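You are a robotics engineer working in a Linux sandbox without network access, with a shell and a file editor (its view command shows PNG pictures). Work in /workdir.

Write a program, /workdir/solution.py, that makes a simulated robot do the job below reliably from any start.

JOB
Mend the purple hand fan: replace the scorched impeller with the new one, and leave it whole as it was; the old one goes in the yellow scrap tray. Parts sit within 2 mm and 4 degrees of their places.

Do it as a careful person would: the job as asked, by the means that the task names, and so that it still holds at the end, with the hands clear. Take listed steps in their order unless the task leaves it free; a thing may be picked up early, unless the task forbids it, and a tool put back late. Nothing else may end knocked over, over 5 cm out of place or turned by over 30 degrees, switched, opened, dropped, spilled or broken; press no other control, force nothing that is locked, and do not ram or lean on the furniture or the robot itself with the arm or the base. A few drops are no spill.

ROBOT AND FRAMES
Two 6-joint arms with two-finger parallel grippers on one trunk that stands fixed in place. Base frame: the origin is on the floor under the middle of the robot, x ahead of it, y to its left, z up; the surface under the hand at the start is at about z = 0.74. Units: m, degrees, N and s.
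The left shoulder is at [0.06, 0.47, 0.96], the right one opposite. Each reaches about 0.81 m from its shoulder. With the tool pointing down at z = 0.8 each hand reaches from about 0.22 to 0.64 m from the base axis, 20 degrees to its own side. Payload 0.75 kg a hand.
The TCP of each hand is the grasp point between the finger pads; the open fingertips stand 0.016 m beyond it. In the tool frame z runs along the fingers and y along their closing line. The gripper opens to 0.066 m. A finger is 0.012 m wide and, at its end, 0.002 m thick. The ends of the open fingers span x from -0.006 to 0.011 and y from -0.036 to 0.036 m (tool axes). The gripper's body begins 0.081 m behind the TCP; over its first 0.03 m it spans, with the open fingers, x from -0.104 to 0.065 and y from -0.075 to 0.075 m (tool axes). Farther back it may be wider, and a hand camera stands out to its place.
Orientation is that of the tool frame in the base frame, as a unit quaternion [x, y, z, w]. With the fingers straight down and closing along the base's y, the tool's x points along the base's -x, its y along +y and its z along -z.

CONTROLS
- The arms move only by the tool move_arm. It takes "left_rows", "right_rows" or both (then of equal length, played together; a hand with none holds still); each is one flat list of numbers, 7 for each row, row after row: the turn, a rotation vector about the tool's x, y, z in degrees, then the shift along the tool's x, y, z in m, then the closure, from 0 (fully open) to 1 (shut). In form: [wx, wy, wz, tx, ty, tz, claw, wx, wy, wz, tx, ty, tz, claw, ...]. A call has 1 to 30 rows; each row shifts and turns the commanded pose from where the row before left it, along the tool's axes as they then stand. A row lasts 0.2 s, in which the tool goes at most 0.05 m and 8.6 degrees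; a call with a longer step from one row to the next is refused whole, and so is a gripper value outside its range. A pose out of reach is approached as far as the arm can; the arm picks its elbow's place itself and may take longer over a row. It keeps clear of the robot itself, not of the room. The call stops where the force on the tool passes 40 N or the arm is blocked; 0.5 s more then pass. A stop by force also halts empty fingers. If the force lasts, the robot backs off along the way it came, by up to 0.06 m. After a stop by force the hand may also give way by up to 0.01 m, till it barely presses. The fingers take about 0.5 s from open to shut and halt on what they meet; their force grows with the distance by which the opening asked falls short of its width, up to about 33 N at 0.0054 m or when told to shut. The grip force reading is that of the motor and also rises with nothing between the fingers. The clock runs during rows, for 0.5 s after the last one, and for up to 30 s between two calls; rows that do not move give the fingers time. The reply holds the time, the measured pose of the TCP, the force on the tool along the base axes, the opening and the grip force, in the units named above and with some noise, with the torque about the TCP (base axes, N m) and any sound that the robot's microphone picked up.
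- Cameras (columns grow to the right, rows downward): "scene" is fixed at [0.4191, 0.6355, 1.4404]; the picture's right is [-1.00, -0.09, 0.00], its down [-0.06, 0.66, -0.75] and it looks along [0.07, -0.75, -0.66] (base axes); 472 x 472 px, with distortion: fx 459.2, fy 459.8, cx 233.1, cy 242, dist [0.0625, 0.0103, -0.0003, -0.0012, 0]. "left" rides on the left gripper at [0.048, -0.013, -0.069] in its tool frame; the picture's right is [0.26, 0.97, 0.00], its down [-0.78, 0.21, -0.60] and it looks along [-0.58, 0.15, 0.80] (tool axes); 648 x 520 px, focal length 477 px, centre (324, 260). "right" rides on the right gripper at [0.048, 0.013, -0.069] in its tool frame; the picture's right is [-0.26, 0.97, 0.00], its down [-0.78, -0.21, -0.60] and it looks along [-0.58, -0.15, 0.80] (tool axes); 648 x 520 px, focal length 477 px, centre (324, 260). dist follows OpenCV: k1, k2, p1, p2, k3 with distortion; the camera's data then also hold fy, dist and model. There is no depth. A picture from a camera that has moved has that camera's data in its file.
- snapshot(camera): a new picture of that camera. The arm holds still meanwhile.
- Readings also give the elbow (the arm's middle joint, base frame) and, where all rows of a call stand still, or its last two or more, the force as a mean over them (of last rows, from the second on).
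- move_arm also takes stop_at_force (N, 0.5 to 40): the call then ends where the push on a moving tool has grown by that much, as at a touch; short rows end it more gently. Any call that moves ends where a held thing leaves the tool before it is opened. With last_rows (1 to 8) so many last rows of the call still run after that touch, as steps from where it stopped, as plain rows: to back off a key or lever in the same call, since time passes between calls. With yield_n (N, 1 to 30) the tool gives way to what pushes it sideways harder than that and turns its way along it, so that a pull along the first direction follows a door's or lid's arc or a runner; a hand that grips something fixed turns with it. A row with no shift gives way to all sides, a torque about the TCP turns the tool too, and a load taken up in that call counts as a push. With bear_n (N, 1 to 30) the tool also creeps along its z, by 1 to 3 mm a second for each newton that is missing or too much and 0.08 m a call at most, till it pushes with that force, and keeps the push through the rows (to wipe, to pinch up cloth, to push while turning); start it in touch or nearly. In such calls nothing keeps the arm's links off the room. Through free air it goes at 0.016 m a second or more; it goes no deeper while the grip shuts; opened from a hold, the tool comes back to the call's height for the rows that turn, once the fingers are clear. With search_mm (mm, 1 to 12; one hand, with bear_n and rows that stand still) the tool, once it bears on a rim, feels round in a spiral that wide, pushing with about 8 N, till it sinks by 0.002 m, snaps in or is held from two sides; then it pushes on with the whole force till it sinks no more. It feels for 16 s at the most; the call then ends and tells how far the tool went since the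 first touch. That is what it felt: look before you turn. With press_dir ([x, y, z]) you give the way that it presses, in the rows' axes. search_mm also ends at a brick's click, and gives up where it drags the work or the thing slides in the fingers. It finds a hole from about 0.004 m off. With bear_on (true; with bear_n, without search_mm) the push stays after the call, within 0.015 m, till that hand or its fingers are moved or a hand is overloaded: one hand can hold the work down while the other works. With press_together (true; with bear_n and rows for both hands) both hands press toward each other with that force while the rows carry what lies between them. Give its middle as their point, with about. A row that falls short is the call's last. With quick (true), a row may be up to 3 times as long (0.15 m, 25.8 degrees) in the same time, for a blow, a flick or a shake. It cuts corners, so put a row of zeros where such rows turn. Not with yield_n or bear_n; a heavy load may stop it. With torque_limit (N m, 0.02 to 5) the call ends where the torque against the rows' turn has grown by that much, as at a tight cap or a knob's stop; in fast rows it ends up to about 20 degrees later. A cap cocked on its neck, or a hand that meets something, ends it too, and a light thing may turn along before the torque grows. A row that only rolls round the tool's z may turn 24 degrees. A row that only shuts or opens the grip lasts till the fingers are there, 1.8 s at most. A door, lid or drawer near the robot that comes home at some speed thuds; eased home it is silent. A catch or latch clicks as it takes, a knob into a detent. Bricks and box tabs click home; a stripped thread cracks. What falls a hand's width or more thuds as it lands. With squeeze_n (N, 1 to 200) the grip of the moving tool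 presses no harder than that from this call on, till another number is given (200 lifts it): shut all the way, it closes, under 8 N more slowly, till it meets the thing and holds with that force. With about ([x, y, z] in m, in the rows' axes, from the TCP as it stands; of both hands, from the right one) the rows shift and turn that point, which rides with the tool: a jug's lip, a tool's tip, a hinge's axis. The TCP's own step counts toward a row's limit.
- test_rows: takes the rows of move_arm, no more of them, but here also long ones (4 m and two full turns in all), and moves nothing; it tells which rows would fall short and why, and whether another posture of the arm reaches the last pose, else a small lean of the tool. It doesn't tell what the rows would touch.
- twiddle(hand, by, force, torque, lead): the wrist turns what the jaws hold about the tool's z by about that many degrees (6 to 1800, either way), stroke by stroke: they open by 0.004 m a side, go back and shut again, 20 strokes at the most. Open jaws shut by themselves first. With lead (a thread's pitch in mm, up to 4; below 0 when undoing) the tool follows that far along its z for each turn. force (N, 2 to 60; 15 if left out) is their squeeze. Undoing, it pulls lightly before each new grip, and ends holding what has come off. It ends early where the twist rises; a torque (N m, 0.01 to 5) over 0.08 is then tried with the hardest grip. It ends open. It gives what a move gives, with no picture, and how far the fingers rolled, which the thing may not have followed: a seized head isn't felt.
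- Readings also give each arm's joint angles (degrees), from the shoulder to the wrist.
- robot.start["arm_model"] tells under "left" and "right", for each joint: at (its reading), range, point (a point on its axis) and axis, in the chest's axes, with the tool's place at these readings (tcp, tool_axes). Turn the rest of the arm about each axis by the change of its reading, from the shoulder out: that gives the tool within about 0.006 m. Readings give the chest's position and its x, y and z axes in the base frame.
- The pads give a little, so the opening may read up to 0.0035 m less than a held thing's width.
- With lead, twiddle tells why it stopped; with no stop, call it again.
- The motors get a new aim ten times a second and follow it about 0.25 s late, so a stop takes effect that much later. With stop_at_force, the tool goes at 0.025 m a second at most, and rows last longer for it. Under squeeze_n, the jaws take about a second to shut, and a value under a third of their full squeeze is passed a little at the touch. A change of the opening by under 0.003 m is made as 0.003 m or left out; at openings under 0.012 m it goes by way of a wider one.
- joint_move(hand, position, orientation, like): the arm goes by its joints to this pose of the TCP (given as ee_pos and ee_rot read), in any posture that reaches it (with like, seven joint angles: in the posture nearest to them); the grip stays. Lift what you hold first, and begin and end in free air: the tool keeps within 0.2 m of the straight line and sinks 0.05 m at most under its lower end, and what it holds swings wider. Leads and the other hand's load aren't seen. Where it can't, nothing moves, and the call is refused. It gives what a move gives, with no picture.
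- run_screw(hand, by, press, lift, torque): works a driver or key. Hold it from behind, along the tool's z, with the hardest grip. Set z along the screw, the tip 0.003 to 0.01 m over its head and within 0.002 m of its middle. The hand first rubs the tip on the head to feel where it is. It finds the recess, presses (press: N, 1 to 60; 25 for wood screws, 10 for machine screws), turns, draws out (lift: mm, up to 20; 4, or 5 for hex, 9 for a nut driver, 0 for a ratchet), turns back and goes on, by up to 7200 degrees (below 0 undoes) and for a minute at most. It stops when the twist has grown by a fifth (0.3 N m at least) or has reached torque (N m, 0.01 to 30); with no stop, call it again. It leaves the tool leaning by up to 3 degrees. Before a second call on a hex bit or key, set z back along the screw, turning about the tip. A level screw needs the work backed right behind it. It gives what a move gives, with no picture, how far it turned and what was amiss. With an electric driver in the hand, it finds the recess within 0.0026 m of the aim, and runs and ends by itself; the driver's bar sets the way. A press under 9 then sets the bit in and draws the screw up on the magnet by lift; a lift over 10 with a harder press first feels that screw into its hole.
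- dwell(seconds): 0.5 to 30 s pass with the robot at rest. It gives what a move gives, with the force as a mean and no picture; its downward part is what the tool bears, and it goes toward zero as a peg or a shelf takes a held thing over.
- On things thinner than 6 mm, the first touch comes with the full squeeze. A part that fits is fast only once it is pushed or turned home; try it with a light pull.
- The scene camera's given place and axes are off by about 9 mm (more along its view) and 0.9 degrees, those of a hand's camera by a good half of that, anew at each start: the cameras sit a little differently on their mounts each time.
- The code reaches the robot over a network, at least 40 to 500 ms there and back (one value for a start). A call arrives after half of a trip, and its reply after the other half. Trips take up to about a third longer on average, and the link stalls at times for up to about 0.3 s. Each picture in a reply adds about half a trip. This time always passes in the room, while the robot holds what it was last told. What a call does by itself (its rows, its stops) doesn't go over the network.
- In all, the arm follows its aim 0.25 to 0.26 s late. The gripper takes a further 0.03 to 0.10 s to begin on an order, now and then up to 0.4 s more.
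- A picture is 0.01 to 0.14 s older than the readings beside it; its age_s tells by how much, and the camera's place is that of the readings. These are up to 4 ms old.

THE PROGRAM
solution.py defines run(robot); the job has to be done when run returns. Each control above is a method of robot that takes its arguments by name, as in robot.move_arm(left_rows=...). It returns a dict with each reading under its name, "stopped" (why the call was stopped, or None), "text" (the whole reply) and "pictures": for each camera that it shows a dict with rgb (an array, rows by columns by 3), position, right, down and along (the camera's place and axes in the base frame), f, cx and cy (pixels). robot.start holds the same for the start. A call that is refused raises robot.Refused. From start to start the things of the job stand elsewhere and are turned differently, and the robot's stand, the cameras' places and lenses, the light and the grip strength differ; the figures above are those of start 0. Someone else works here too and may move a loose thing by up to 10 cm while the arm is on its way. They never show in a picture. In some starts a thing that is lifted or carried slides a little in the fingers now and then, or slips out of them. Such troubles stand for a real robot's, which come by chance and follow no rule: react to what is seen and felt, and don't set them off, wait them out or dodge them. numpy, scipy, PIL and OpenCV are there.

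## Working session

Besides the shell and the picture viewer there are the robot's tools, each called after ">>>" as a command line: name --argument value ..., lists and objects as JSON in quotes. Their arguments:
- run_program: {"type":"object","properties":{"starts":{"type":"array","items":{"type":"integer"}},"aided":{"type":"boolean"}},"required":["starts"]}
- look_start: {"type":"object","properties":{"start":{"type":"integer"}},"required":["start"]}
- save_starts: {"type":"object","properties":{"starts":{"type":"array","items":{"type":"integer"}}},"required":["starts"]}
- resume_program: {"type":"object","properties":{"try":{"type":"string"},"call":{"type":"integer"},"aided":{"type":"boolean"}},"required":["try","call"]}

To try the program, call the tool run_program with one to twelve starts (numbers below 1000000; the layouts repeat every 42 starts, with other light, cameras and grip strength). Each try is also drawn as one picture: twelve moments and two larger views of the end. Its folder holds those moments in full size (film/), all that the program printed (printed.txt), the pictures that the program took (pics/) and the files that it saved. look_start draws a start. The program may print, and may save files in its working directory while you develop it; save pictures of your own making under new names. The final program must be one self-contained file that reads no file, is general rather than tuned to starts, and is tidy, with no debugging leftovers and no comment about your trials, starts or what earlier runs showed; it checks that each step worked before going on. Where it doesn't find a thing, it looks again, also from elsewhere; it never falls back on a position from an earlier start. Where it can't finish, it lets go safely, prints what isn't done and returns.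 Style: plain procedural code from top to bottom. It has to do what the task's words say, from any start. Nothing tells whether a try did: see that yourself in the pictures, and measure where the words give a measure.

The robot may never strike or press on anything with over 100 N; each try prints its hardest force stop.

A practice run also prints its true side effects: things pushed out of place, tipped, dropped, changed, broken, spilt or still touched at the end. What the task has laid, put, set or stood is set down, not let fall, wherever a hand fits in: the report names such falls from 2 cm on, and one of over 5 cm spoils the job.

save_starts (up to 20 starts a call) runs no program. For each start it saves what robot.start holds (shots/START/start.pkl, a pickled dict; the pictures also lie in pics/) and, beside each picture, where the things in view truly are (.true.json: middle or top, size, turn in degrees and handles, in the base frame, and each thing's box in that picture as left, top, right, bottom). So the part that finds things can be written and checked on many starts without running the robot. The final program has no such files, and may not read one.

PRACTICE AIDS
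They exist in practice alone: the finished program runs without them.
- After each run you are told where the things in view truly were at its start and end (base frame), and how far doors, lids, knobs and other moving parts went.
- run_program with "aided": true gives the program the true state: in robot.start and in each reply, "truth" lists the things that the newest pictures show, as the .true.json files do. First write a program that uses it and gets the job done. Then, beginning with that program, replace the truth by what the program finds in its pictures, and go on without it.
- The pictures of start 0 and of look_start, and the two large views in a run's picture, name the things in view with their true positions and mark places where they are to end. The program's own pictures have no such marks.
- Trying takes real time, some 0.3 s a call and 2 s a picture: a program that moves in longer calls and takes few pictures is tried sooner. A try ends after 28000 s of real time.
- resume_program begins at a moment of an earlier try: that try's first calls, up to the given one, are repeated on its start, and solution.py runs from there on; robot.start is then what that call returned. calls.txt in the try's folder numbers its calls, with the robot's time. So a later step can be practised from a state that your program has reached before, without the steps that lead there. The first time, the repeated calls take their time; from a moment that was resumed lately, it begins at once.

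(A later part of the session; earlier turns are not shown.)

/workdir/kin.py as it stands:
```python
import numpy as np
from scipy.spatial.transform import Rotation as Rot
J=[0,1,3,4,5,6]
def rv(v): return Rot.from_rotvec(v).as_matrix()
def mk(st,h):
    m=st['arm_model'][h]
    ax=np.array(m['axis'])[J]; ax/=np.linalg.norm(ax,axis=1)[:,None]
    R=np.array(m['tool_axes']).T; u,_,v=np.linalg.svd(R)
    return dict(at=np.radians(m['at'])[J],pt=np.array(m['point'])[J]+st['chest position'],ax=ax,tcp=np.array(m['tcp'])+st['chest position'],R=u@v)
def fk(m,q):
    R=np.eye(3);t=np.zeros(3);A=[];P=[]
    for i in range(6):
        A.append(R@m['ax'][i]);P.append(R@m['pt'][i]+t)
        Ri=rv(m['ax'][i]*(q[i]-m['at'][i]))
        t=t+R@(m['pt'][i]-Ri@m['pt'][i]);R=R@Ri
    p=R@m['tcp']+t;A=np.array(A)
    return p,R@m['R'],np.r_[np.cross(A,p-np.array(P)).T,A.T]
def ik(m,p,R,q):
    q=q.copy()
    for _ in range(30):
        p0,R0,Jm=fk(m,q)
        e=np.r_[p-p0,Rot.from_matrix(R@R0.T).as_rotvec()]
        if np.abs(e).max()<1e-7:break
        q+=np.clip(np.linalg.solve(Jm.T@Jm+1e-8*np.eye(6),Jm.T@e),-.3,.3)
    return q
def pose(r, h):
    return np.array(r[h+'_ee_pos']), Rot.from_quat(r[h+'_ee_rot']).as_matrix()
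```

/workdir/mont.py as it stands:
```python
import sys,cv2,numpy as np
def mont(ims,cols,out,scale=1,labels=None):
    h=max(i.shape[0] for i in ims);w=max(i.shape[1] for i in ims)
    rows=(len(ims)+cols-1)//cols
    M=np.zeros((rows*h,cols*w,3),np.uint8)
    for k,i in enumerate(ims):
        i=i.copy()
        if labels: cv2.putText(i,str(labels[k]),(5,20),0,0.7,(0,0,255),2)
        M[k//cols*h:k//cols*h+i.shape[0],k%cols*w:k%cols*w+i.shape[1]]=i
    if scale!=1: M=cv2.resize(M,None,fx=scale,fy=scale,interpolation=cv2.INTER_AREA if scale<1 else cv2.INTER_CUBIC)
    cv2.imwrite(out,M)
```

View /workdir/v/a.png

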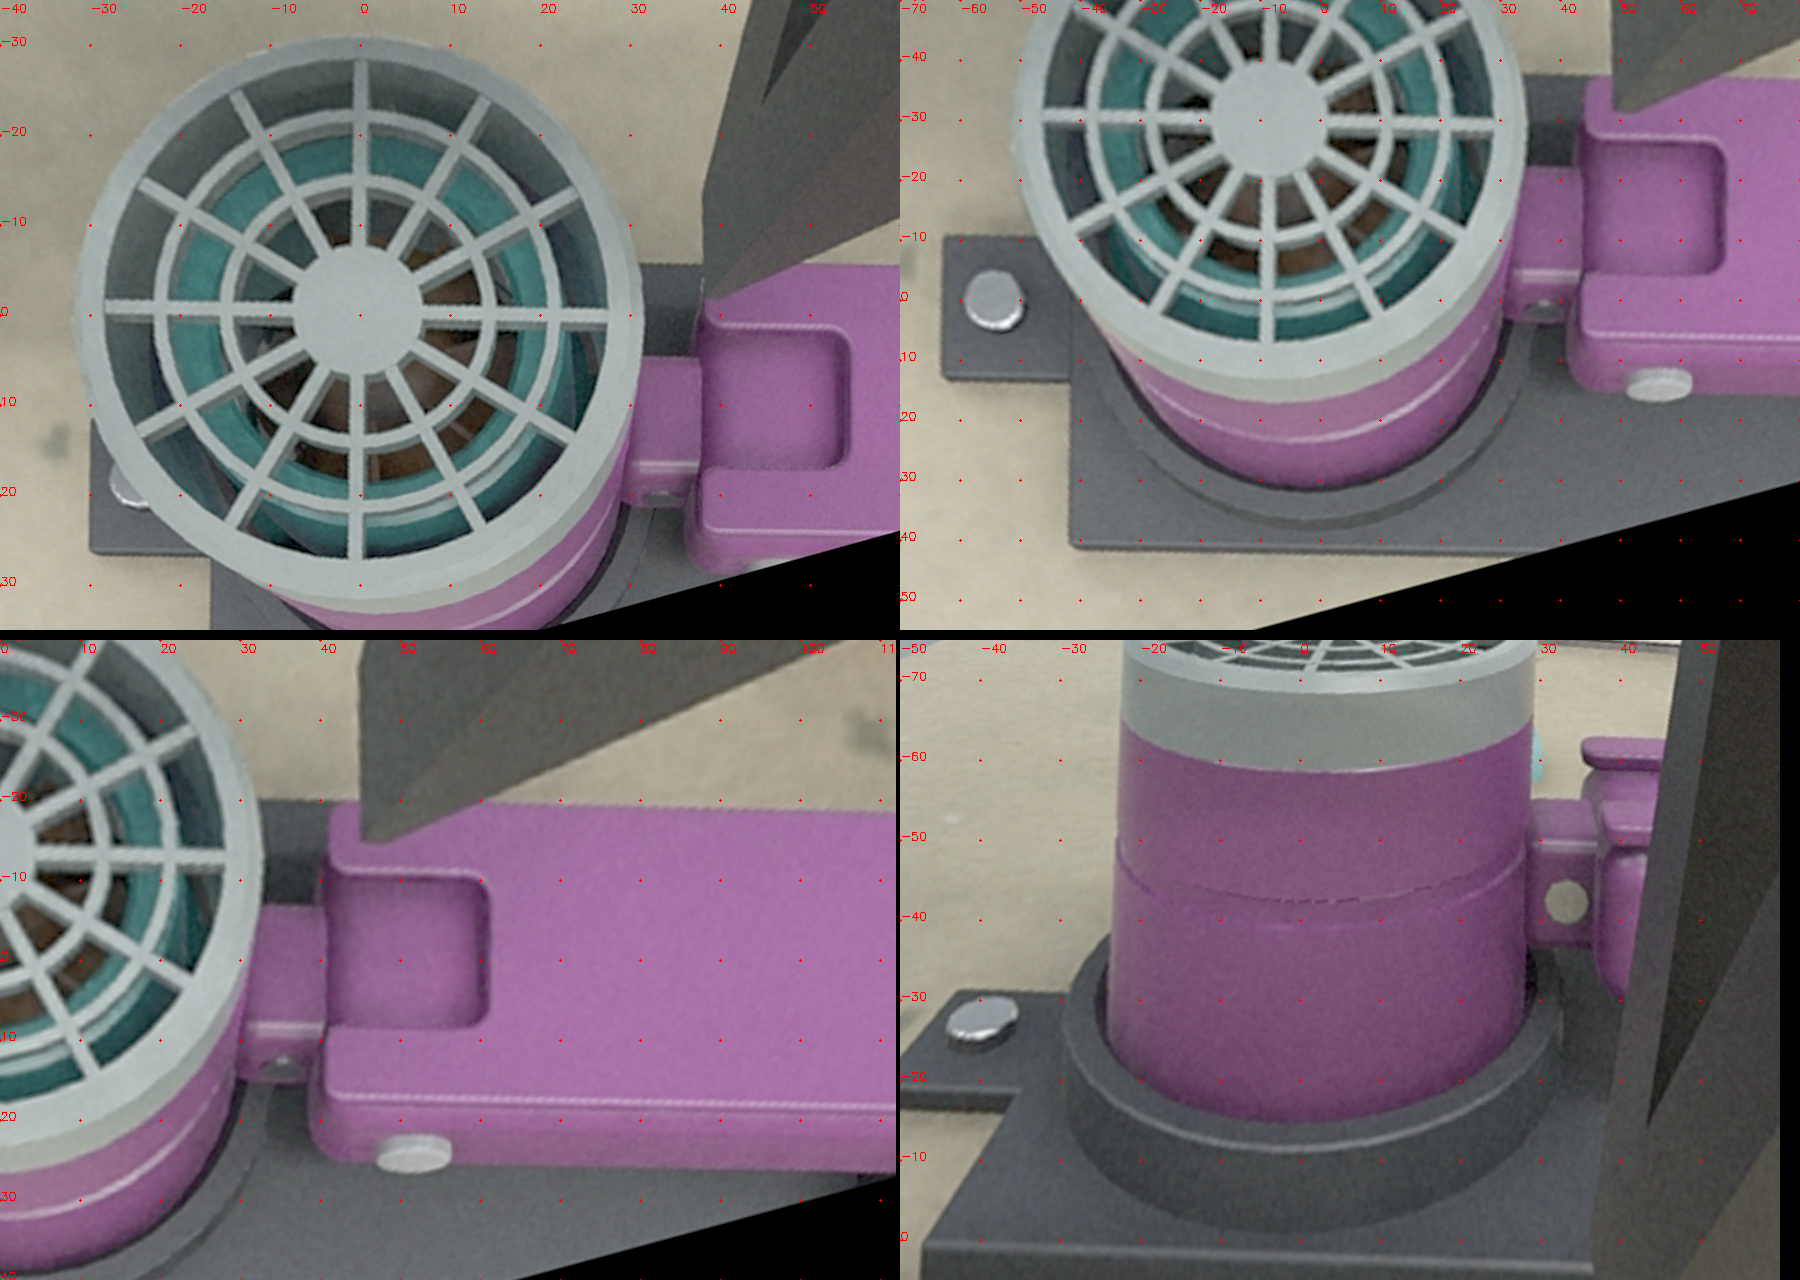

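```bash
cd /workdir; cat > t2.py <<'E'
import pickle
from kin import *
np.set_printoptions(precision=2,suppress=True,linewidth=170)
for s in(0,2):
    st,log=pickle.load(open(f'runs/005_start{s}/log.pkl','rb'))
    m=mk(st,'left');E=[];Q=[];T=[];D=[]
    for l in log:
        if l['h']!='left':continue
        q0=np.radians(l['r']['left_joint angles'])[J]
        qc=ik(m,*l['cmd'],q0); p,R=pose(l['r'],'left');q=ik(m,p,R,q0)
        E.append(np.degrees(qc-q));Q.append(np.degrees(q));D.append(np.degrees(q-q0))
        T.append(fk(m,q)[2].T@np.r_[l['r']['left_force'],l['r']['left_wrist_torque']])
    E,Q,T,D=map(np.array,(E,Q,T,D));dq=np.diff(Q,axis=0);E=E[1:];T=T[1:]
    print('start',s,'ik-read',D.mean(0),D.std(0))
    for j in range(6):
        a=E[dq[:,j]>.4,j];b=E[dq[:,j]<-.4,j];k=np.polyfit(np.radians(E[:,j]),T[:,j],1)
        print(j,'up %.2f+-%.2f down %.2f+-%.2f'%(a.mean(),a.std(),b.mean(),b.std()),'kp',k,'res',np.std(T[:,j]-np.polyval(k,np.radians(E[:,j]))))
    for i in list(range(0,8))+list(range(-14,0)): print(dq[i],E[i])
E
python3 t2.py
```

```text
start 0 ik-read [-0.   -0.03  0.03 -0.   -0.01  0.02] [0.04 0.05 0.07 0.05 0.08 0.06]
0 up 0.18+-0.10 down -0.17+-0.12 kp [-28.35   0.02] res 0.2731472824868289
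1 up 0.21+-0.13 down -1.39+-0.36 kp [-1.76  0.21] res 0.6991355167937878
2 up 0.85+-0.21 down -0.22+-0.22 kp [-180.2     0.91] res 0.7257523236556875
3 up 0.28+-0.14 down -0.11+-0.17 kp [-5.26  0.02] res 0.1346456188851896
4 up -0.13+-0.23 down -0.46+-0.27 kp [143.44   0.45] res 1.063164498433785
5 up 0.28+-0.17 down -0.44+-0.19 kp [-10.92  -0.02] res 0.031721466033841364
[ -0.02   5.61  10.48  -0.04 -17.12   0.06] [ 0.02  0.22  0.45  0.34 -0.27  0.01]
[ 0.03  0.03  0.04 -0.11 -0.12  0.08] [-0.01  0.19  0.4   0.45 -0.14 -0.06]
[-0.    0.04  0.08 -0.16 -0.06 -0.06] [-0.01  0.15  0.33  0.62 -0.08 -0.  ]
[ 0.    0.34 -0.03  0.02  0.46  0.11] [-0.01 -0.18  0.36  0.59 -0.55 -0.11]
[-0.    0.07  0.05  0.04 -0.48 -0.01] [-0.01 -0.25  0.31  0.55 -0.07 -0.1 ]
[-0.02 -0.01  0.06 -0.   -0.05 -0.02] [ 0.01 -0.24  0.24  0.55 -0.01 -0.08]
[  0.08  -4.26 -11.21  -0.13  17.17   0.06] [-0.07 -1.67  0.01  0.67 -0.04 -0.13]
[-20.82  -3.11  13.48   0.5  -12.55 -20.26] [ 0.02  0.2   0.36  0.16 -0.08 -0.6 ]
[ 3.59  2.61 -3.81 -1.6   5.78  2.68] [-0.04  0.24 -0.37 -0.12  0.22  0.49]
[ 0.05 -0.31  5.06 -0.46 -6.94  0.09] [ 0.03 -1.51  0.89  0.03 -0.54 -0.33]
[-1.83 -2.79  1.93  3.74  0.67 -0.3 ] [-0.3  -1.37  0.78  0.55 -0.1  -0.67]
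[ 1.7  -0.67  0.05 -4.24  0.85  3.06] [ 0.13 -1.5   0.68  0.02 -0.34  0.17]
[-3.97 -0.14 -0.42  7.28 -1.51 -7.88] [-0.15 -1.31 -0.14  0.37 -0.35 -0.27]
[ 3.84  1.53 -4.7  -5.72  5.51  5.01] [ 0.06  0.09  0.02 -0.35 -0.25  0.17]
[-0.    0.93 -3.03 -0.74  1.2   0.17] [-0.36  0.23 -0.37  0.03 -0.06 -0.07]
[-0.14 -3.34  8.36  0.57 -5.42  0.69] [-0.21 -1.48  1.14 -0.02 -0.7   0.2 ]
[-1.19  2.52 -6.    1.02  4.46 -1.74] [-0.18  0.14 -0.17  0.24 -0.33 -0.63]
[ 0.77  0.89 -2.01  0.24  1.37  0.15] [ 0.3   0.38 -0.49  0.16  0.03  0.37]
[ 0.05 -1.36  3.57  0.04 -4.64  0.69] [-0.1  -1.51  0.81  0.26 -0.45  0.23]
[-1.98 -0.1   0.2   0.92  0.12 -2.04] [ 0.    0.1   0.24  0.13 -0.27 -0.31]
[ 1.09  3.28 -3.41 -4.31  4.27  0.6 ] [ 0.35  0.06 -0.02 -0.34 -0.32  0.43]
[-0.22  0.02 -1.18  3.31  1.01  1.3 ] [-0.32 -0.45  0.12  0.22 -0.4   0.41]
start 2 ik-read [ 0.01 -0.02 -0.01 -0.01  0.02 -0.  ] [0.04 0.05 0.07 0.05 0.07 0.06]
0 up 0.15+-0.12 down -0.17+-0.12 kp [-20.01   0.06] res 0.28856780351219563
1 up 0.33+-0.12 down -1.22+-0.33 kp [3.37 0.25] res 0.6676121002539117
2 up 0.68+-0.23 down -0.31+-0.22 kp [-175.77    0.57] res 0.8734050411018305
3 up 0.31+-0.13 down -0.21+-0.14 kp [-3.34  0.04] res 0.12339981053928692
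4 up 0.02+-0.22 down -0.45+-0.24 kp [124.2    0.29] res 1.0776804286016466
5 up 0.36+-0.13 down -0.38+-0.15 kp [-9.62  0.02] res 0.033606876902131565
[  0.07   5.94  10.1   -0.09 -16.7    0.2 ] [-0.09  0.25  0.63  0.5  -0.53  0.19]
[ 0.    0.02  0.13  0.05 -0.25  0.1 ] [-0.09  0.23  0.49  0.45 -0.27  0.09]
[-0.05  0.24  0.    0.07  0.16 -0.08] [-0.04 -0.01  0.49  0.39 -0.44  0.17]
[-0.01  0.02 -0.01 -0.   -0.01 -0.01] [-0.03 -0.03  0.5   0.39 -0.43  0.18]
[ 0.01  0.07 -0.09 -0.05  0.12  0.03] [-0.04 -0.1   0.59  0.44 -0.55  0.15]
[-0.    0.01  0.01 -0.   -0.01  0.  ] [-0.04 -0.11  0.58  0.44 -0.54  0.15]
[ -0.07  -4.43 -10.54  -0.04  16.45   0.18] [ 0.03 -1.36 -0.34  0.47  0.15 -0.02]
[-20.66  -2.88  13.12   0.22 -12.03 -20.41] [-0.03  0.26  0.4   0.25 -0.42 -0.33]
[ 3.59  2.72 -4.24 -1.62  6.59  2.8 ] [-0.04  0.36 -0.29 -0.12 -0.14  0.49]
[ 0.07 -0.43  5.22 -0.37 -7.22  0.19] [ 0.01 -1.27  0.81 -0.06 -0.62 -0.43]
[-2.1  -2.81  2.12  3.83  0.43 -0.83] [-0.04 -1.12  0.51  0.37  0.06 -0.24]
[ 1.88 -0.82  0.12 -4.09  0.42  3.2 ] [ 0.21 -1.1   0.34 -0.31  0.25  0.47]
[-3.86 -0.07 -0.69  6.88 -0.91 -7.39] [-0.18 -0.97 -0.2   0.45 -0.37 -0.46]
[ 3.88  1.56 -4.33 -5.73  5.13  4.8 ] [-0.01  0.39 -0.42 -0.26  0.12  0.18]
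[-0.18  1.28 -3.71 -0.58  2.02  0.17] [-0.25  0.18 -0.13 -0.06 -0.5  -0.05]
[-0.04 -3.65  8.97  0.31 -6.12  0.42] [-0.2  -1.22  0.78  0.15 -0.44  0.49]
[-1.2   2.49 -5.86  1.2   4.35 -1.82] [-0.16  0.43 -0.68  0.23  0.05 -0.26]
[ 0.81  1.01 -2.29  0.41  1.52  0.49] [ 0.29  0.54 -0.73 -0.02  0.26  0.4 ]
[ 0.08 -1.36  3.32 -0.04 -4.32  0.74] [-0.14 -1.34  0.82  0.18 -0.54  0.22]
[-1.94 -0.1   0.42  0.92 -0.09 -1.99] [-0.08  0.26  0.04  0.05 -0.15 -0.37]
[ 1.    3.16 -3.44 -4.3   4.1   0.4 ] [ 0.35  0.34 -0.19 -0.44 -0.02  0.57]
[-0.13  0.31 -0.86  3.13  0.89  1.44] [-0.42 -0.44 -0.38  0.3   0.02  0.42]
```

```bash
mkdir -p /workdir/src; cd /workdir/src; cat > a_geom.py <<'E'
import cv2
import numpy as np
from scipy.spatial.transform import Rotation

MM = 0.001
DEG = np.pi / 180
UP = np.array([0.0, 0.0, 1.0])
TABLE = 0.74


class Trouble(Exception):
    """A step that could not be done."""


# ---------------------------------------------------------------- poses

def turn(vector):
    return cv2.Rodrigues(np.asarray(vector, float))[0]


def turn_vector(matrix):
    return Rotation.from_matrix(matrix).as_rotvec()


def frame(place=(0, 0, 0), axes=None):
    pose = np.eye(4)
    pose[:3, 3] = place
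    if axes is not None:
        pose[:3, :3] = axes
    return pose


def upright(place, yaw=0.0):
    return frame(place, turn(UP * yaw))


def inverse(pose):
    return frame(-pose[:3, :3].T @ pose[:3, 3], pose[:3, :3].T)


def carry(pose, points):
    return np.asarray(points, float) @ pose[:3, :3].T + pose[:3, 3]


def nudged(pose, change):
    """The pose shifted by change[:3] and turned about its own origin by change[3:], both in the outer axes."""
    return frame(pose[:3, 3] + change[:3], turn(change[3:]) @ pose[:3, :3])


def raised(pose, height):
    return frame(UP * height) @ pose


def difference(goal, pose):
    return np.r_[goal[:3, 3] - pose[:3, 3], turn_vector(goal[:3, :3] @ pose[:3, :3].T)]


def yaw_of(pose):
    return np.arctan2(pose[1, 0] - pose[0, 1], pose[0, 0] + pose[1, 1])


def tilt_of(pose):
    return np.arccos(np.clip(pose[2, 2], -1, 1))


def wrapped(angle, period=2 * np.pi):
    return (angle + period / 2) % period - period / 2


def length(vector):
    return float(np.linalg.norm(vector))


def tool_pose(place, heading=0.0, lean=0.0):
    """Fingers down, their closing line level, their tips leaning out towards the heading."""
    return frame(place, turn(UP * heading) @ turn([0, -lean, 0]) @ np.diag([-1.0, 1.0, -1.0]))

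E
cat > c_vision.py <<'E'

# ---------------------------------------------------------------- fitting outlines to pictures

LIGHT, PURPLE, TEAL, BLUE, YELLOW = range(5)
MIXES = np.array([[0.33, 0.34, 0.33], [0.7, -1.4, 0.7], [-1.0, 0.5, 0.5], [-1.2, 0.0, 1.2], [0.6, 0.4, -1.0]], 'f4')


def make_view(picture, opening=0.066):
    """A picture split into the colour layers in which outlines are sought."""
    rgb = picture['rgb'].astype('f4')
    layers = cv2.GaussianBlur(rgb, (0, 0), 0.8) @ MIXES.T / max(np.percentile(rgb.mean(2), 75), 40.0)
    return {'rgb': rgb, 'layers': np.ascontiguousarray(layers.transpose(2, 0, 1), 'f4'), 'f': picture['f'],
            'centre': np.array([picture['cx'], picture['cy']]) - 0.5, 'opening': opening,
            'free': np.ones(rgb.shape[:2], 'u1')}


def project(view, points):
    """Pixels of points given in the camera's axes."""
    return points[..., :2] / np.maximum(points[..., 2:], 0.005) * view['f'] + view['centre']


def sample(image, pixels):
    pixels = pixels.astype('f4')
    return cv2.remap(image, pixels[..., 0], pixels[..., 1], cv2.INTER_LINEAR, borderMode=cv2.BORDER_REPLICATE)


def in_sight(view, pixels):
    height, width = view['free'].shape
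    column, row = np.round(pixels[..., 0]).astype(int), np.round(pixels[..., 1]).astype(int)
    inside = (column > 3) & (column < width - 4) & (row > 3) & (row < height - 4)
    return inside & (view['free'][row.clip(0, height - 1), column.clip(0, width - 1)] > 0)


def edges(points, tangents, layer, keep=None):
    """Edge samples (mm in, m out): place, direction and the layer that is higher on the edge's left."""
    points = np.asarray(points, float)
    tangents = np.broadcast_to(tangents, points.shape)
    table = np.c_[points * MM, tangents / np.linalg.norm(tangents, axis=1, keepdims=True), np.full(len(points), layer)]
    return table if keep is None else table[keep]


def line(start, end, layer, count):
    start, end = np.array(start, float), np.array(end, float)
    return edges(start + np.outer((np.arange(count) + 0.5) / count, end - start), end - start, layer)


def ring(radius, z, layer, count, sense=1, eye=None, side=0, margin=0.2):
    """A level circle, higher inside (sense 1) or outside; side 1 keeps the part facing the eye, -1 the rest."""
    angle = (np.arange(count) + 0.5) * 2 * np.pi / count
    out = np.c_[np.cos(angle), np.sin(angle), 0 * angle]
    points = out * radius + UP * z
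    keep = None
    if side:
        sight = (eye - points)[:, :2]
        keep = side * (sight * out[:, :2]).sum(1) > margin * np.linalg.norm(sight, axis=1)
    return edges(points, sense * np.cross(UP, out), layer, keep)


def flanks(radius, low, high, layer, count, eye):
    """The two outline edges of an upright cylinder."""
    spread = np.arccos(min(radius / max(length(eye[:2]), 1e-6), 1.0))
    if spread < 0.3:
        return np.zeros((0, 7))
    found = []
    for sense in (1, -1):
        angle = np.arctan2(eye[1], eye[0]) + sense * spread
        ends = [[radius * np.cos(angle), radius * np.sin(angle), z] for z in (low, high)][::sense]
        found.append(line(*ends, layer, count))
    return np.vstack(found)


def hidden_by(points, eye, solids):
    """Which points lie behind one of the solids: (pose, radius or half sizes, low, high), sizes in mm."""
    hidden = np.zeros(len(points), bool)
    for pose, size, low, high in solids:
        to_solid = inverse(pose)
        start = carry(to_solid, points) / MM
        way = carry(to_solid, eye) / MM - start
        way[np.abs(way) < 1e-9] = 1e-9
        spans = [np.sort((np.array([low, high]) - start[:, 2:]) / way[:, 2:])]
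        if np.isscalar(size):
            a, b = (way[:, :2] ** 2).sum(1), (way[:, :2] * start[:, :2]).sum(1)
            root = np.sqrt(np.maximum(b * b - a * ((start[:, :2] ** 2).sum(1) - size ** 2), 0))
            spans.append(np.c_[(-b - root) / a, (-b + root) / a])
        else:
            spans += [np.sort((np.array([-size[k], size[k]]) - start[:, k:k + 1]) / way[:, k:k + 1]) for k in (0, 1)]
        spans = np.array(spans)
        hidden |= np.maximum(spans[..., 0].max(0), 0) < np.minimum(spans[..., 1].min(0), 1)
    return hidden


def outline(view, shape, pose, solids=()):
    """The edge samples of a shape (at a pose in the camera's axes) that can be seen, their pixels and normals."""
    table = shape(inverse(pose)[:3, 3] / MM)
    points = carry(pose, table[:, :3])
    pixels = project(view, points)
    along = project(view, carry(pose, table[:, :3] + 1e-4 * table[:, 3:6])) - pixels
    normals = np.c_[along[:, 1], -along[:, 0]] / (np.linalg.norm(along, axis=1, keepdims=True) + 1e-12)
    keep = in_sight(view, pixels) & ~hidden_by(points, np.zeros(3), solids) & (points[:, 2] > 0.02)
    return table[keep], pixels[keep], normals[keep]


def nearest_steps(view, layer, pixels, normals, reach):
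    """For each sample the clearest nearby step of its layer along the normal: its offset and its clearness."""
    offsets = np.arange(-reach - 1, reach + 1.1, 0.5)
    spots = pixels[:, None] + normals[:, None] * offsets[None, :, None]
    across = np.c_[-normals[:, 1], normals[:, 0]][:, None]
    profile = np.zeros(spots.shape[:2], 'f4')
    for k in np.unique(layer):
        profile[layer == k] = sum(sample(view['layers'][k], (spots + s * across)[layer == k]) for s in (-1.2, 0, 1.2)) / 3
    slope, offsets = profile[:, 2:] - profile[:, :-2], offsets[1:-1]
    peak = (slope[:, 1:-1] >= slope[:, :-2]) & (slope[:, 1:-1] > slope[:, 2:])
    worth = peak * np.sqrt(np.maximum(slope[:, 1:-1], 0)) * (1 - 0.5 * (offsets[1:-1] / (reach + 1)) ** 2)
    best, rows = worth.argmax(1) + 1, np.arange(len(slope))
    before, top, after = slope[rows, best - 1], slope[rows, best], slope[rows, best + 1]
    fine = np.clip(0.25 * (before - after) / np.minimum(before - 2 * top + after, -1e-6), -0.5, 0.5)
    return offsets[best] + fine, np.clip((top - 0.012) / 0.03, 0, 1) * (worth.max(1) > 0)


def fit(scene, spread, start=None, reaches=(8, 6, 4, 3, 2, 2)):
    """Fits parameters so that outlines lie on the edges in the pictures.

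    scene(x) lists (view, shape, pose in the camera's axes, solids that hide it); spread is the doubt about each
    parameter beforehand. Gives the parameters, each outline's share and count of matched samples, and the doubt left.
    """
    spread = np.asarray(spread, float)
    x = np.zeros(len(spread)) if start is None else np.array(start, float)
    for reach in reaches:
        seen = []
        for view, shape, pose, solids in scene(x):
            table, pixels, normals = outline(view, shape, pose, solids)
            offset, clear = np.zeros(0), np.zeros(0)
            if len(table):
                offset, clear = nearest_steps(view, table[:, 6].astype(int), pixels, normals, reach)
            seen.append((table[:, :3], pixels + normals * offset[:, None], normals, clear))

        def misses(y):
            return np.concatenate([((project(item[0], carry(item[2], points)) - target) * normals).sum(1)
                                   for item, (points, target, normals, _) in zip(scene(y), seen)])

        clear = np.concatenate([item[3] for item in seen])
        miss = misses(x)
        slopes = np.array([(misses(x + 1e-3 * step) - miss) / 1e-3 for step in np.diag(spread)]).T
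        step, width = np.zeros(len(x)), 0.25 * reach
        for _ in range(6):
            weight = clear / (1 + ((miss + slopes @ step) / (2 * width)) ** 2) ** 2 / (1.0 + width ** 2)
            normal = slopes.T @ (slopes * weight[:, None]) + np.eye(len(x))
            step = -np.linalg.solve(normal, slopes.T @ (weight * miss) + x / spread)
        x = x + step * spread
    matched = np.split((np.abs(misses(x)) < 1.0) & (clear > 0.2), np.cumsum([len(item[3]) for item in seen])[:-1])
    return {'x': x, 'share': [m.mean() if len(m) else 0.0 for m in matched], 'count': [int(m.sum()) for m in matched],
            'doubt': np.sqrt(np.diag(np.linalg.inv(normal))) * spread}


def best_shift(view, shapes, reach, blur=2.5):
    """Slides outlines (shape, pose, solids) over the picture: the best score and its shift in pixels."""
    key = ('slopes', blur)
    if key not in view:
        soft = [cv2.GaussianBlur(layer, (0, 0), blur) * blur for layer in view['layers']]
        view[key] = [np.dstack([cv2.Sobel(s, cv2.CV_32F, 1, 0), cv2.Sobel(s, cv2.CV_32F, 0, 1)]) / 8 for s in soft]
    whole = dict(view, free=np.ones_like(view['free']))
    parts = [outline(whole, *item) for item in shapes]
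    table, pixels, normals = (np.concatenate([part[k] for part in parts]) for k in range(3))
    if len(table) < 10:
        return -1.0, np.zeros(2)
    thin = slice(None, None, len(table) // 220 + 1)
    layer, pixels, normals = table[thin, 6].astype(int), pixels[thin], normals[thin]
    steps = np.arange(-reach, reach + 0.1, blur)
    shifts = np.stack(np.meshgrid(steps, steps), -1).reshape(-1, 2)
    score = np.zeros(len(shifts))
    for k in np.unique(layer):
        spots = shifts[:, None] + pixels[layer == k]
        slope = sample(view[key][k], spots)
        along = (slope * normals[layer == k]).sum(2) / (np.linalg.norm(slope, axis=2) + 0.03)
        score += (along * np.abs(along) * in_sight(view, spots)).sum(1)
    return score.max() / len(layer), shifts[score.argmax()]

E
cat > d_shapes.py <<'E'

# ---------------------------------------------------------------- shapes (mm; the origin is the middle of the foot)

def finger_corners(side, opening):
    """A finger's outline in the tool's axes: outer root, outer and inner near tip, far tip, far root."""
    corners = np.array([[14.15, 14.88, -14.09], [7.96, 2.24, 15.91], [7.96, -0.06, 15.91], [-1.8, -0.06, 15.95],
                        [-12.53, 2.9, -14.09]])
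    corners[:, 1] = side * (corners[:, 1] + opening / MM / 2)
    return corners


def finger_shape(opening):
    found = []
    for side in (-1, 1):
        a, b, c, d, e = finger_corners(side, opening)
        for start, end, count in ((a + 0.1 * (b - a), b + 0.04 * (a - b), 16), (c + 0.2 * (d - c), d + 0.2 * (c - d), 6),
                                  (d + 0.04 * (e - d), d + 1.3 * (e - d), 20)):
            found.append(line(*[start, end][::-side], LIGHT, count))
    return lambda eye: np.vstack(found)

E
cd ..; cat > dev.py <<'E'
import glob,pickle,sys
for f in sorted(glob.glob('/workdir/src/[a-y]_*.py')): exec(compile(open(f).read(),f,'exec'))
from mont import mont
np.set_printoptions(precision=2,suppress=True,linewidth=170)
def draw(view,items,scale=1,gamma=.7,reach=2,rot=True):
    im=(255*(view['rgb'][...,::-1]/255)**gamma).astype('u1').copy()
    im=cv2.resize(im,None,fx=scale,fy=scale,interpolation=cv2.INTER_CUBIC)
    for shape,pose,solids in items:
        t,u,n=outline(view,shape,pose,solids)
        if not len(t): continue
        o,c=nearest_steps(view,t[:,6].astype(int),u,n,reach)
        for p,nn,oo,cc in zip(u,n,o,c):
            q=(p+.5)*scale-.5
            col=(0,255,0) if abs(oo)<1 and cc>.2 else (0,0,255)
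            cv2.circle(im,(int(q[0]*16),int(q[1]*16)),16,col,-1,cv2.LINE_AA,4)
    return cv2.rotate(im,cv2.ROTATE_180) if rot else im
E
cat > t5.py <<'E'
from dev import *
def nominal(h):
    s=1 if h=='left' else -1
    R=np.array([[0.2562*s,0.9666,0],[-0.7755,0.2058*s,-0.5967],[-0.5768,0.1529*s,0.8024]]).T
    u,_,v=np.linalg.svd(R)
    return frame([0.0477,-0.0127*s,-0.0694],u@v)
st=pickle.load(open('shots/0/start.pkl','rb'))
v=make_view(st['pictures']['left']);sh=finger_shape(.066)
x0=np.r_[np.array([3.97,-6.17,-5.8])*MM,np.radians([-.36,.52,-.35])]
r=fit(lambda x:[(v,sh,inverse(nudged(nominal('left'),x)),())],[4*MM]*3+[.4*DEG]*3,x0)
print(r['x']/([MM]*3+[DEG]*3),r['share'],r['doubt']/([MM]*3+[DEG]*3))
E
python3 t5.py
```

```text
[ 4.2  -5.87 -5.93 -0.23  0.41 -0.25] [np.float64(0.9880952380952381)] [0.26 0.38 0.27 0.17 0.2  0.13]
```

```bash
cd /workdir/src; cat > b_arm.py <<'E'

# ---------------------------------------------------------------- arms

JOINTS = [0, 1, 3, 4, 5, 6]
OPEN = 0.066
LAG_RISING = np.array([0.27, 0.25, 0.75, 0.25, -0.1, 0.3]) * DEG
LAG_FALLING = np.array([-0.27, -1.3, -0.3, -0.2, -0.35, -0.4]) * DEG


def make_arm(robot, hand):
    start = robot.start
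    model = start['arm_model'][hand]
    chest = frame(start['chest position'], np.array(start['chest axes']).T)
    axes = np.array(model['axis'])[JOINTS] @ chest[:3, :3].T
    tool = Rotation.from_matrix(np.array(model['tool_axes']).T).as_matrix()
    side = 1 if hand == 'left' else -1
    lens = Rotation.from_matrix(np.array([[0.2562 * side, 0.9666, 0], [-0.7755, 0.2058 * side, -0.5967],
                                          [-0.5768, 0.1529 * side, 0.8024]]).T).as_matrix()
    arm = {'robot': robot, 'hand': hand, 'side': side, 'zero': np.array(model['at'])[JOINTS] * DEG,
           'range': np.array(model['range'])[JOINTS] * DEG, 'points': carry(chest, np.array(model['point'])[JOINTS]),
           'axes': axes / np.linalg.norm(axes, axis=1, keepdims=True), 'tool': chest @ frame(model['tcp'], tool),
           'rising': LAG_RISING.copy(), 'falling': LAG_FALLING.copy(), 'claw': 0.0,
           'camera': frame([0.0477, -0.0127 * side, -0.0694], lens)}
    take_readings(arm, start)
    arm['aim'], arm['lead'] = arm['read'], np.zeros(6)
    return arm


def forward(arm, joints):
    """The tool's pose at these joint angles, and how it changes with each of them."""
    chain, axes, points = np.eye(4), [], []
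    for axis, point, angle in zip(arm['axes'], arm['points'], joints - arm['zero']):
        axes.append(chain[:3, :3] @ axis)
        points.append(carry(chain, point))
        spin = turn(axis * angle)
        chain = chain @ frame(point - spin @ point, spin)
    pose = chain @ arm['tool']
    return pose, np.r_[np.cross(axes, pose[:3, 3] - points).T, np.transpose(axes)]


def joints_for(arm, goal, joints):
    """The joint angles near the given ones that reach the goal, or None."""
    for _ in range(25):
        pose, slopes = forward(arm, joints)
        miss = difference(goal, pose)
        if np.abs(miss).max() < 1e-6:
            return joints
        step = np.linalg.solve(slopes.T @ slopes + 1e-6 * np.eye(6), slopes.T @ miss)
        joints = joints + step * min(1.0, 0.4 / np.abs(step).max())
    return None


def take_readings(arm, reply):
    hand = arm['hand']
    arm['read'] = frame(reply[hand + '_ee_pos'], Rotation.from_quat(reply[hand + '_ee_rot']).as_matrix())
    coarse = np.array(reply[hand + '_joint angles'])[JOINTS] * DEG
    fine = joints_for(arm, arm['read'], coarse)
    arm['joints'] = coarse if fine is None else fine
    arm['opening'], arm['force'], arm['reply'] = reply[hand + '_width'], np.array(reply[hand + '_force']), reply


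def between(start, goal, stride=0.04):
    """Even steps from one pose to another, each short enough for a row."""
    change = difference(goal, start)
    count = int(max(1, np.ceil(length(change[:3]) / stride), np.ceil(length(change[3:]) / (6.5 * DEG))))
    return [nudged(start, change * (k + 1) / count) for k in range(count)]


def send(arm, aims, **options):
    """Commands a run of poses. Tells whether all of them were played."""
    rows, last = [], arm['aim']
    for aim in aims:
        for pose in between(last, aim, 0.049) if length(difference(aim, last)[3:]) > 8.4 * DEG or \
                length(difference(aim, last)[:3]) > 0.049 else [aim]:
            step = inverse(last) @ pose
            rows.append([*(turn_vector(step[:3, :3]) / DEG), *step[:3, 3], arm['claw']])
            last = pose
    for first in range(0, len(rows), 30):
        flat = [float(value) for row in rows[first:first + 30] for value in row]
        reply = arm['robot'].move_arm(**{arm['hand'] + '_rows': flat}, **options)
        take_readings(arm, reply)
        if reply['stopped'] or 'out of reach' in reply['text']:
            arm['aim'], arm['lead'] = arm['read'], np.zeros(6)
            return False
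    arm['aim'] = last
    return True


def follow(arm, poses, free=True, **options):
    """Takes the tool through poses (as read), leading each joint by what its friction holds it back."""
    joints, lead, aims = arm['joints'], arm['lead'], []
    for pose in poses:
        wanted = joints_for(arm, pose, joints)
        if wanted is None:
            raise Trouble('a pose lies beyond the reach of the %s arm' % arm['hand'])
        way = np.clip((wanted - joints) / (0.05 * DEG), -1, 1)
        lead = lead + np.abs(way) * (np.where(way > 0, arm['rising'], arm['falling']) - lead)
        joints = wanted
        aims.append(forward(arm, joints + lead)[0])
    arm['lead'] = lead
    done = send(arm, aims + aims[-1:], **options)
    if done and free:
        short = 0.6 * np.clip(joints - arm['joints'], -0.5 * DEG, 0.5 * DEG)
        arm['rising'] = np.clip(arm['rising'] + short * (way > 0.9), LAG_RISING - 1.2 * DEG, LAG_RISING + 1.2 * DEG)
        arm['falling'] = np.clip(arm['falling'] + short * (way < -0.9), LAG_FALLING - 1.2 * DEG, LAG_FALLING + 1.2 * DEG)
    return done


def settle(arm, goal, tolerance=0.5 * MM, tries=5):
    """Repeats small moves till the readings agree with the goal."""
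    for _ in range(tries):
        miss = difference(goal, arm['read'])
        if length(miss[:2]) < tolerance and abs(miss[2]) < 2 * tolerance and length(miss[3:]) < 0.6 * DEG:
            return True
        follow(arm, between(arm['read'], goal, 0.01))
    return False


def set_opening(arm, opening, **options):
    arm['claw'] = float(np.clip(1 - opening / OPEN, 0, 1))
    return send(arm, [arm['aim']] * 2, **options)

E
cat >> d_shapes.py <<'E'

def cup_shape(eye, seated=False):
    found = [ring(28.0, 27, LIGHT, 36, -1), ring(7.2, 27, LIGHT, 16, 1, eye, -1), ring(30.6, 26.5, BLUE, 40, 1, eye, -1),
             ring(31, 17, PURPLE, 48, -1, eye, 1, 0.5), flanks(31, 1, 16, PURPLE, 5, eye)]
    for k in range(12):
        spin = turn(UP * k * 30 * DEG)
        for sense in (1, -1):
            if sense * (eye @ spin[:, 1]) < 2:
                points = np.array([[r, 0.75 * sense, 27] for r in (10, 12, 17.5, 19, 24.5, 26)]) @ spin.T
                found.append(edges(points, -sense * spin[:, 0], LIGHT))
    if not seated:
        found.append(ring(31, 0, PURPLE, 48, 1, eye, 1))
    return np.vstack(found)


def plate_shape(eye):
    corners = [(40, -150), (40, 42), (11.5, 42), (11.5, 63), (-11.5, 63), (-11.5, 42), (-40, 42), (-40, -150)]
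    found = []
    for a, b in zip(corners, corners[1:] + corners[:1]):
        a, b = np.array(a, float), np.array(b, float)
        facing = (eye[:2] - a) @ [b[1] - a[1], a[0] - b[0]] > 0
        z = 0 if facing else 4 if max(a[1], b[1]) > 50 else 6
        found.append(line([*b, z], [*a, z], LIGHT, int(length(b - a) / 5) + 1))
    return np.vstack(found)

E
cd ..; cat > src/e_look.py <<'E'

# ---------------------------------------------------------------- looking

POSE_STEP = np.array([MM] * 3 + [DEG] * 3)


def mask_fingers(view, camera):
    for side in (-1, 1):
        a, b, c, d, e = finger_corners(side, view['opening'])
        corners = np.array([a + 0.6 * (a - b), b, c, d, e + 1.2 * (e - d), [-20, side * 75, -55], [25, side * 60, -40]])
        pixels = project(view, carry(inverse(camera), corners * MM)).clip(-3000, 3000)
        cv2.fillConvexPoly(view['free'], cv2.convexHull(pixels.astype('i4')), 0)
    view['free'] = cv2.erode(view['free'], np.ones((9, 9), 'u1'))


def look(arm):
    picture = arm['robot'].snapshot(camera=arm['hand'])['pictures'][arm['hand']]
    return view_of(arm, picture)


def view_of(arm, picture):
    view = make_view(picture, arm['opening'])
    view['read'] = arm['read']
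    mask_fingers(view, arm['camera'])
    return view


def calibrate_camera(arm, pictures):
    """Finds where the camera sits on the hand from the outline of the open fingers."""
    view = make_view(dict(pictures[0], rgb=np.max([picture['rgb'] for picture in pictures], axis=0)))
    shape, mount = finger_shape(OPEN), arm['camera']
    trials = []
    for depth in np.arange(-14, 14.1, 2) * MM:
        camera = mount @ frame([0, 0, depth])
        score, shift = best_shift(view, [(shape, inverse(camera), ())], 80)
        trials.append((score, camera @ frame([*(-shift * (0.095 - depth) / view['f']), 0])))
    fits = []
    for _, camera in sorted(trials, key=lambda trial: -trial[0])[:3]:
        fits.append(fit(lambda x: [(view, shape, inverse(nudged(mount, x)), ())], POSE_STEP * [12, 12, 12, 1, 1, 1],
                        difference(camera, mount), (12, 8, 6, 4, 3, 2, 2)))
    best = max(fits, key=lambda result: result['count'][0])
    if best['count'][0] < 55:
        return False
    arm['camera'] = nudged(mount, best['x'])
    return True


def swung(view, shift):
    """The turn of the camera that moves the picture by so many pixels."""
    return frame(axes=turn(np.array([shift[1], -shift[0], 0]) / view['f']))

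E
cat > t6.py <<'E'
from dev import *
import time
class R: pass
out=[]
for s in range(0,31,3):
    r=R();r.start=pickle.load(open(f'shots/{s}/start.pkl','rb'))
    for h in('left','right'):
        a=make_arm(r,h);m=a['camera'];t=time.time()
        ok=calibrate_camera(a,[r.start['pictures'][h]])
        print(s,h,ok,difference(a['camera'],m)/POSE_STEP,round(time.time()-t,2))
r=R();r.start=pickle.load(open(f'shots/0/start.pkl','rb'));a=make_arm(r,'left');calibrate_camera(a,[r.start['pictures']['left']])
log=pickle.load(open('runs/004_start0/log.pkl','rb'));ims=[]
for i in(1,2,3,4,6,7):
    take_readings(a,log[i][0]);v=view_of(a,log[i][1]['pictures']['left'])
    cam=a['read']@a['camera'];fan=frame([.455,.095,.74])
    sol=lambda c:[(inverse(c)@fan,30.5,0,68),(inverse(c)@fan@frame([0,-.092,0]),(19,54),0,46)]
    items=lambda c:[(lambda e:cup_shape(e,True),inverse(c)@raised(fan,.042),()),(plate_shape,inverse(c)@fan,sol(c))]
    sc,sh=best_shift(v,items(cam),70);cam=cam@swung(v,sh)
    f=fit(lambda x:[(v,*it) for it in items(nudged(cam,x))],POSE_STEP*[10,10,10,4,4,4])
    c=nudged(cam,f['x']);print(i,round(sc,2),sh,difference(c@inverse(a['camera']),a['read'])/POSE_STEP,np.array(f['share']),f['doubt']/POSE_STEP)
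    v['rgb']=v['rgb']*(.6+.4*v['free'][...,None])
    ims.append(draw(v,items(c)))
mont(ims,3,'v/a.png')
E
python3 t6.py
```

```text
0 left True [ 4.   -6.09 -5.99 -0.33  0.53 -0.32] 0.46
0 right True [-0.41 -3.5   1.98 -0.21 -0.28  0.63] 0.5
3 left True [-2.04  3.09  6.   -0.12 -0.17  0.06] 0.49
3 right True [-2.55 -0.62 -0.28  0.16 -0.14  0.33] 0.4
6 left True [-1.01 -2.56 -8.16 -0.49  0.52 -0.35] 0.36
6 right True [-0.43  2.07 10.82 -0.21 -0.26  0.39] 0.35
9 left True [-5.76  3.35  3.12 -0.08 -0.16 -0.21] 0.35
9 right True [ 2.01 -0.64  4.55 -0.35 -0.18  0.12] 0.36
12 left True [-6.05 -3.05  4.25  0.01 -0.28 -0.12] 0.37
12 right True [-1.44 -2.35 -3.31  0.33 -0.45  0.05] 0.44
15 left True [-0.66  2.59  2.38 -0.19 -0.17  0.35] 0.49
15 right True [-9.09 -1.67  2.98  0.19 -0.05  0.85] 0.47
18 left True [-1.32  0.47  1.34 -0.46  0.19 -0.08] 0.52
18 right True [-4.51  2.08 -5.51 -0.25  0.19 -0.12] 0.5
21 left True [ 3.82 -1.62 -4.16 -0.08  0.09 -0.42] 0.49
21 right True [ 4.59 -1.2   1.42  0.53  0.65 -0.04] 0.49
24 left True [ 4.37  3.07  2.65 -0.3  -0.04 -0.07] 0.46
24 right True [ 3.68  7.98 -1.62 -0.47  0.07  0.21] 0.47
27 left True [-0.27  3.92  0.96  0.06  0.24 -0.26] 0.46
27 right True [-3.38 -5.4   4.84  0.17 -0.03  0.5 ] 0.52
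30 left True [ 1.69 -1.15 -3.4   0.13  0.03 -0.48] 0.49
30 right True [-3.21  2.67 -1.71 -0.04  0.04  0.3 ] 0.52
1 0.53 [-10.   -7.5] [-0.2  -0.84  1.13  2.19 -0.77  1.74] [0.7  0.89] [0.58 0.69 0.45 0.16 0.12 0.1 ]
2 0.52 [-10.   -7.5] [ 0.6  -0.33  0.51  2.12 -0.65  1.35] [0.7  0.83] [0.67 0.7  0.39 0.2  0.16 0.14]
3 0.55 [-5. -5.] [-1.47 -0.65  4.24  1.65 -0.78  1.04] [0.74 0.67] [0.33 0.39 0.37 0.15 0.13 0.11]
4 0.53 [-2.5 -5. ] [ 0.44 -0.16 -0.08  2.19 -0.92  1.19] [0.71 0.67] [0.27 0.29 0.24 0.13 0.13 0.1 ]
6 0.54 [-5. -5.] [-0.13 -0.05  1.34  1.78 -0.54  0.99] [0.68 0.88] [0.37 0.31 0.14 0.13 0.13 0.08]
7 0.46 [ 2.5 -7.5] [-0.03 -0.99  1.51  0.4  -0.87  0.28] [0.67 0.71] [0.27 0.63 0.45 0.14 0.17 0.19]
```

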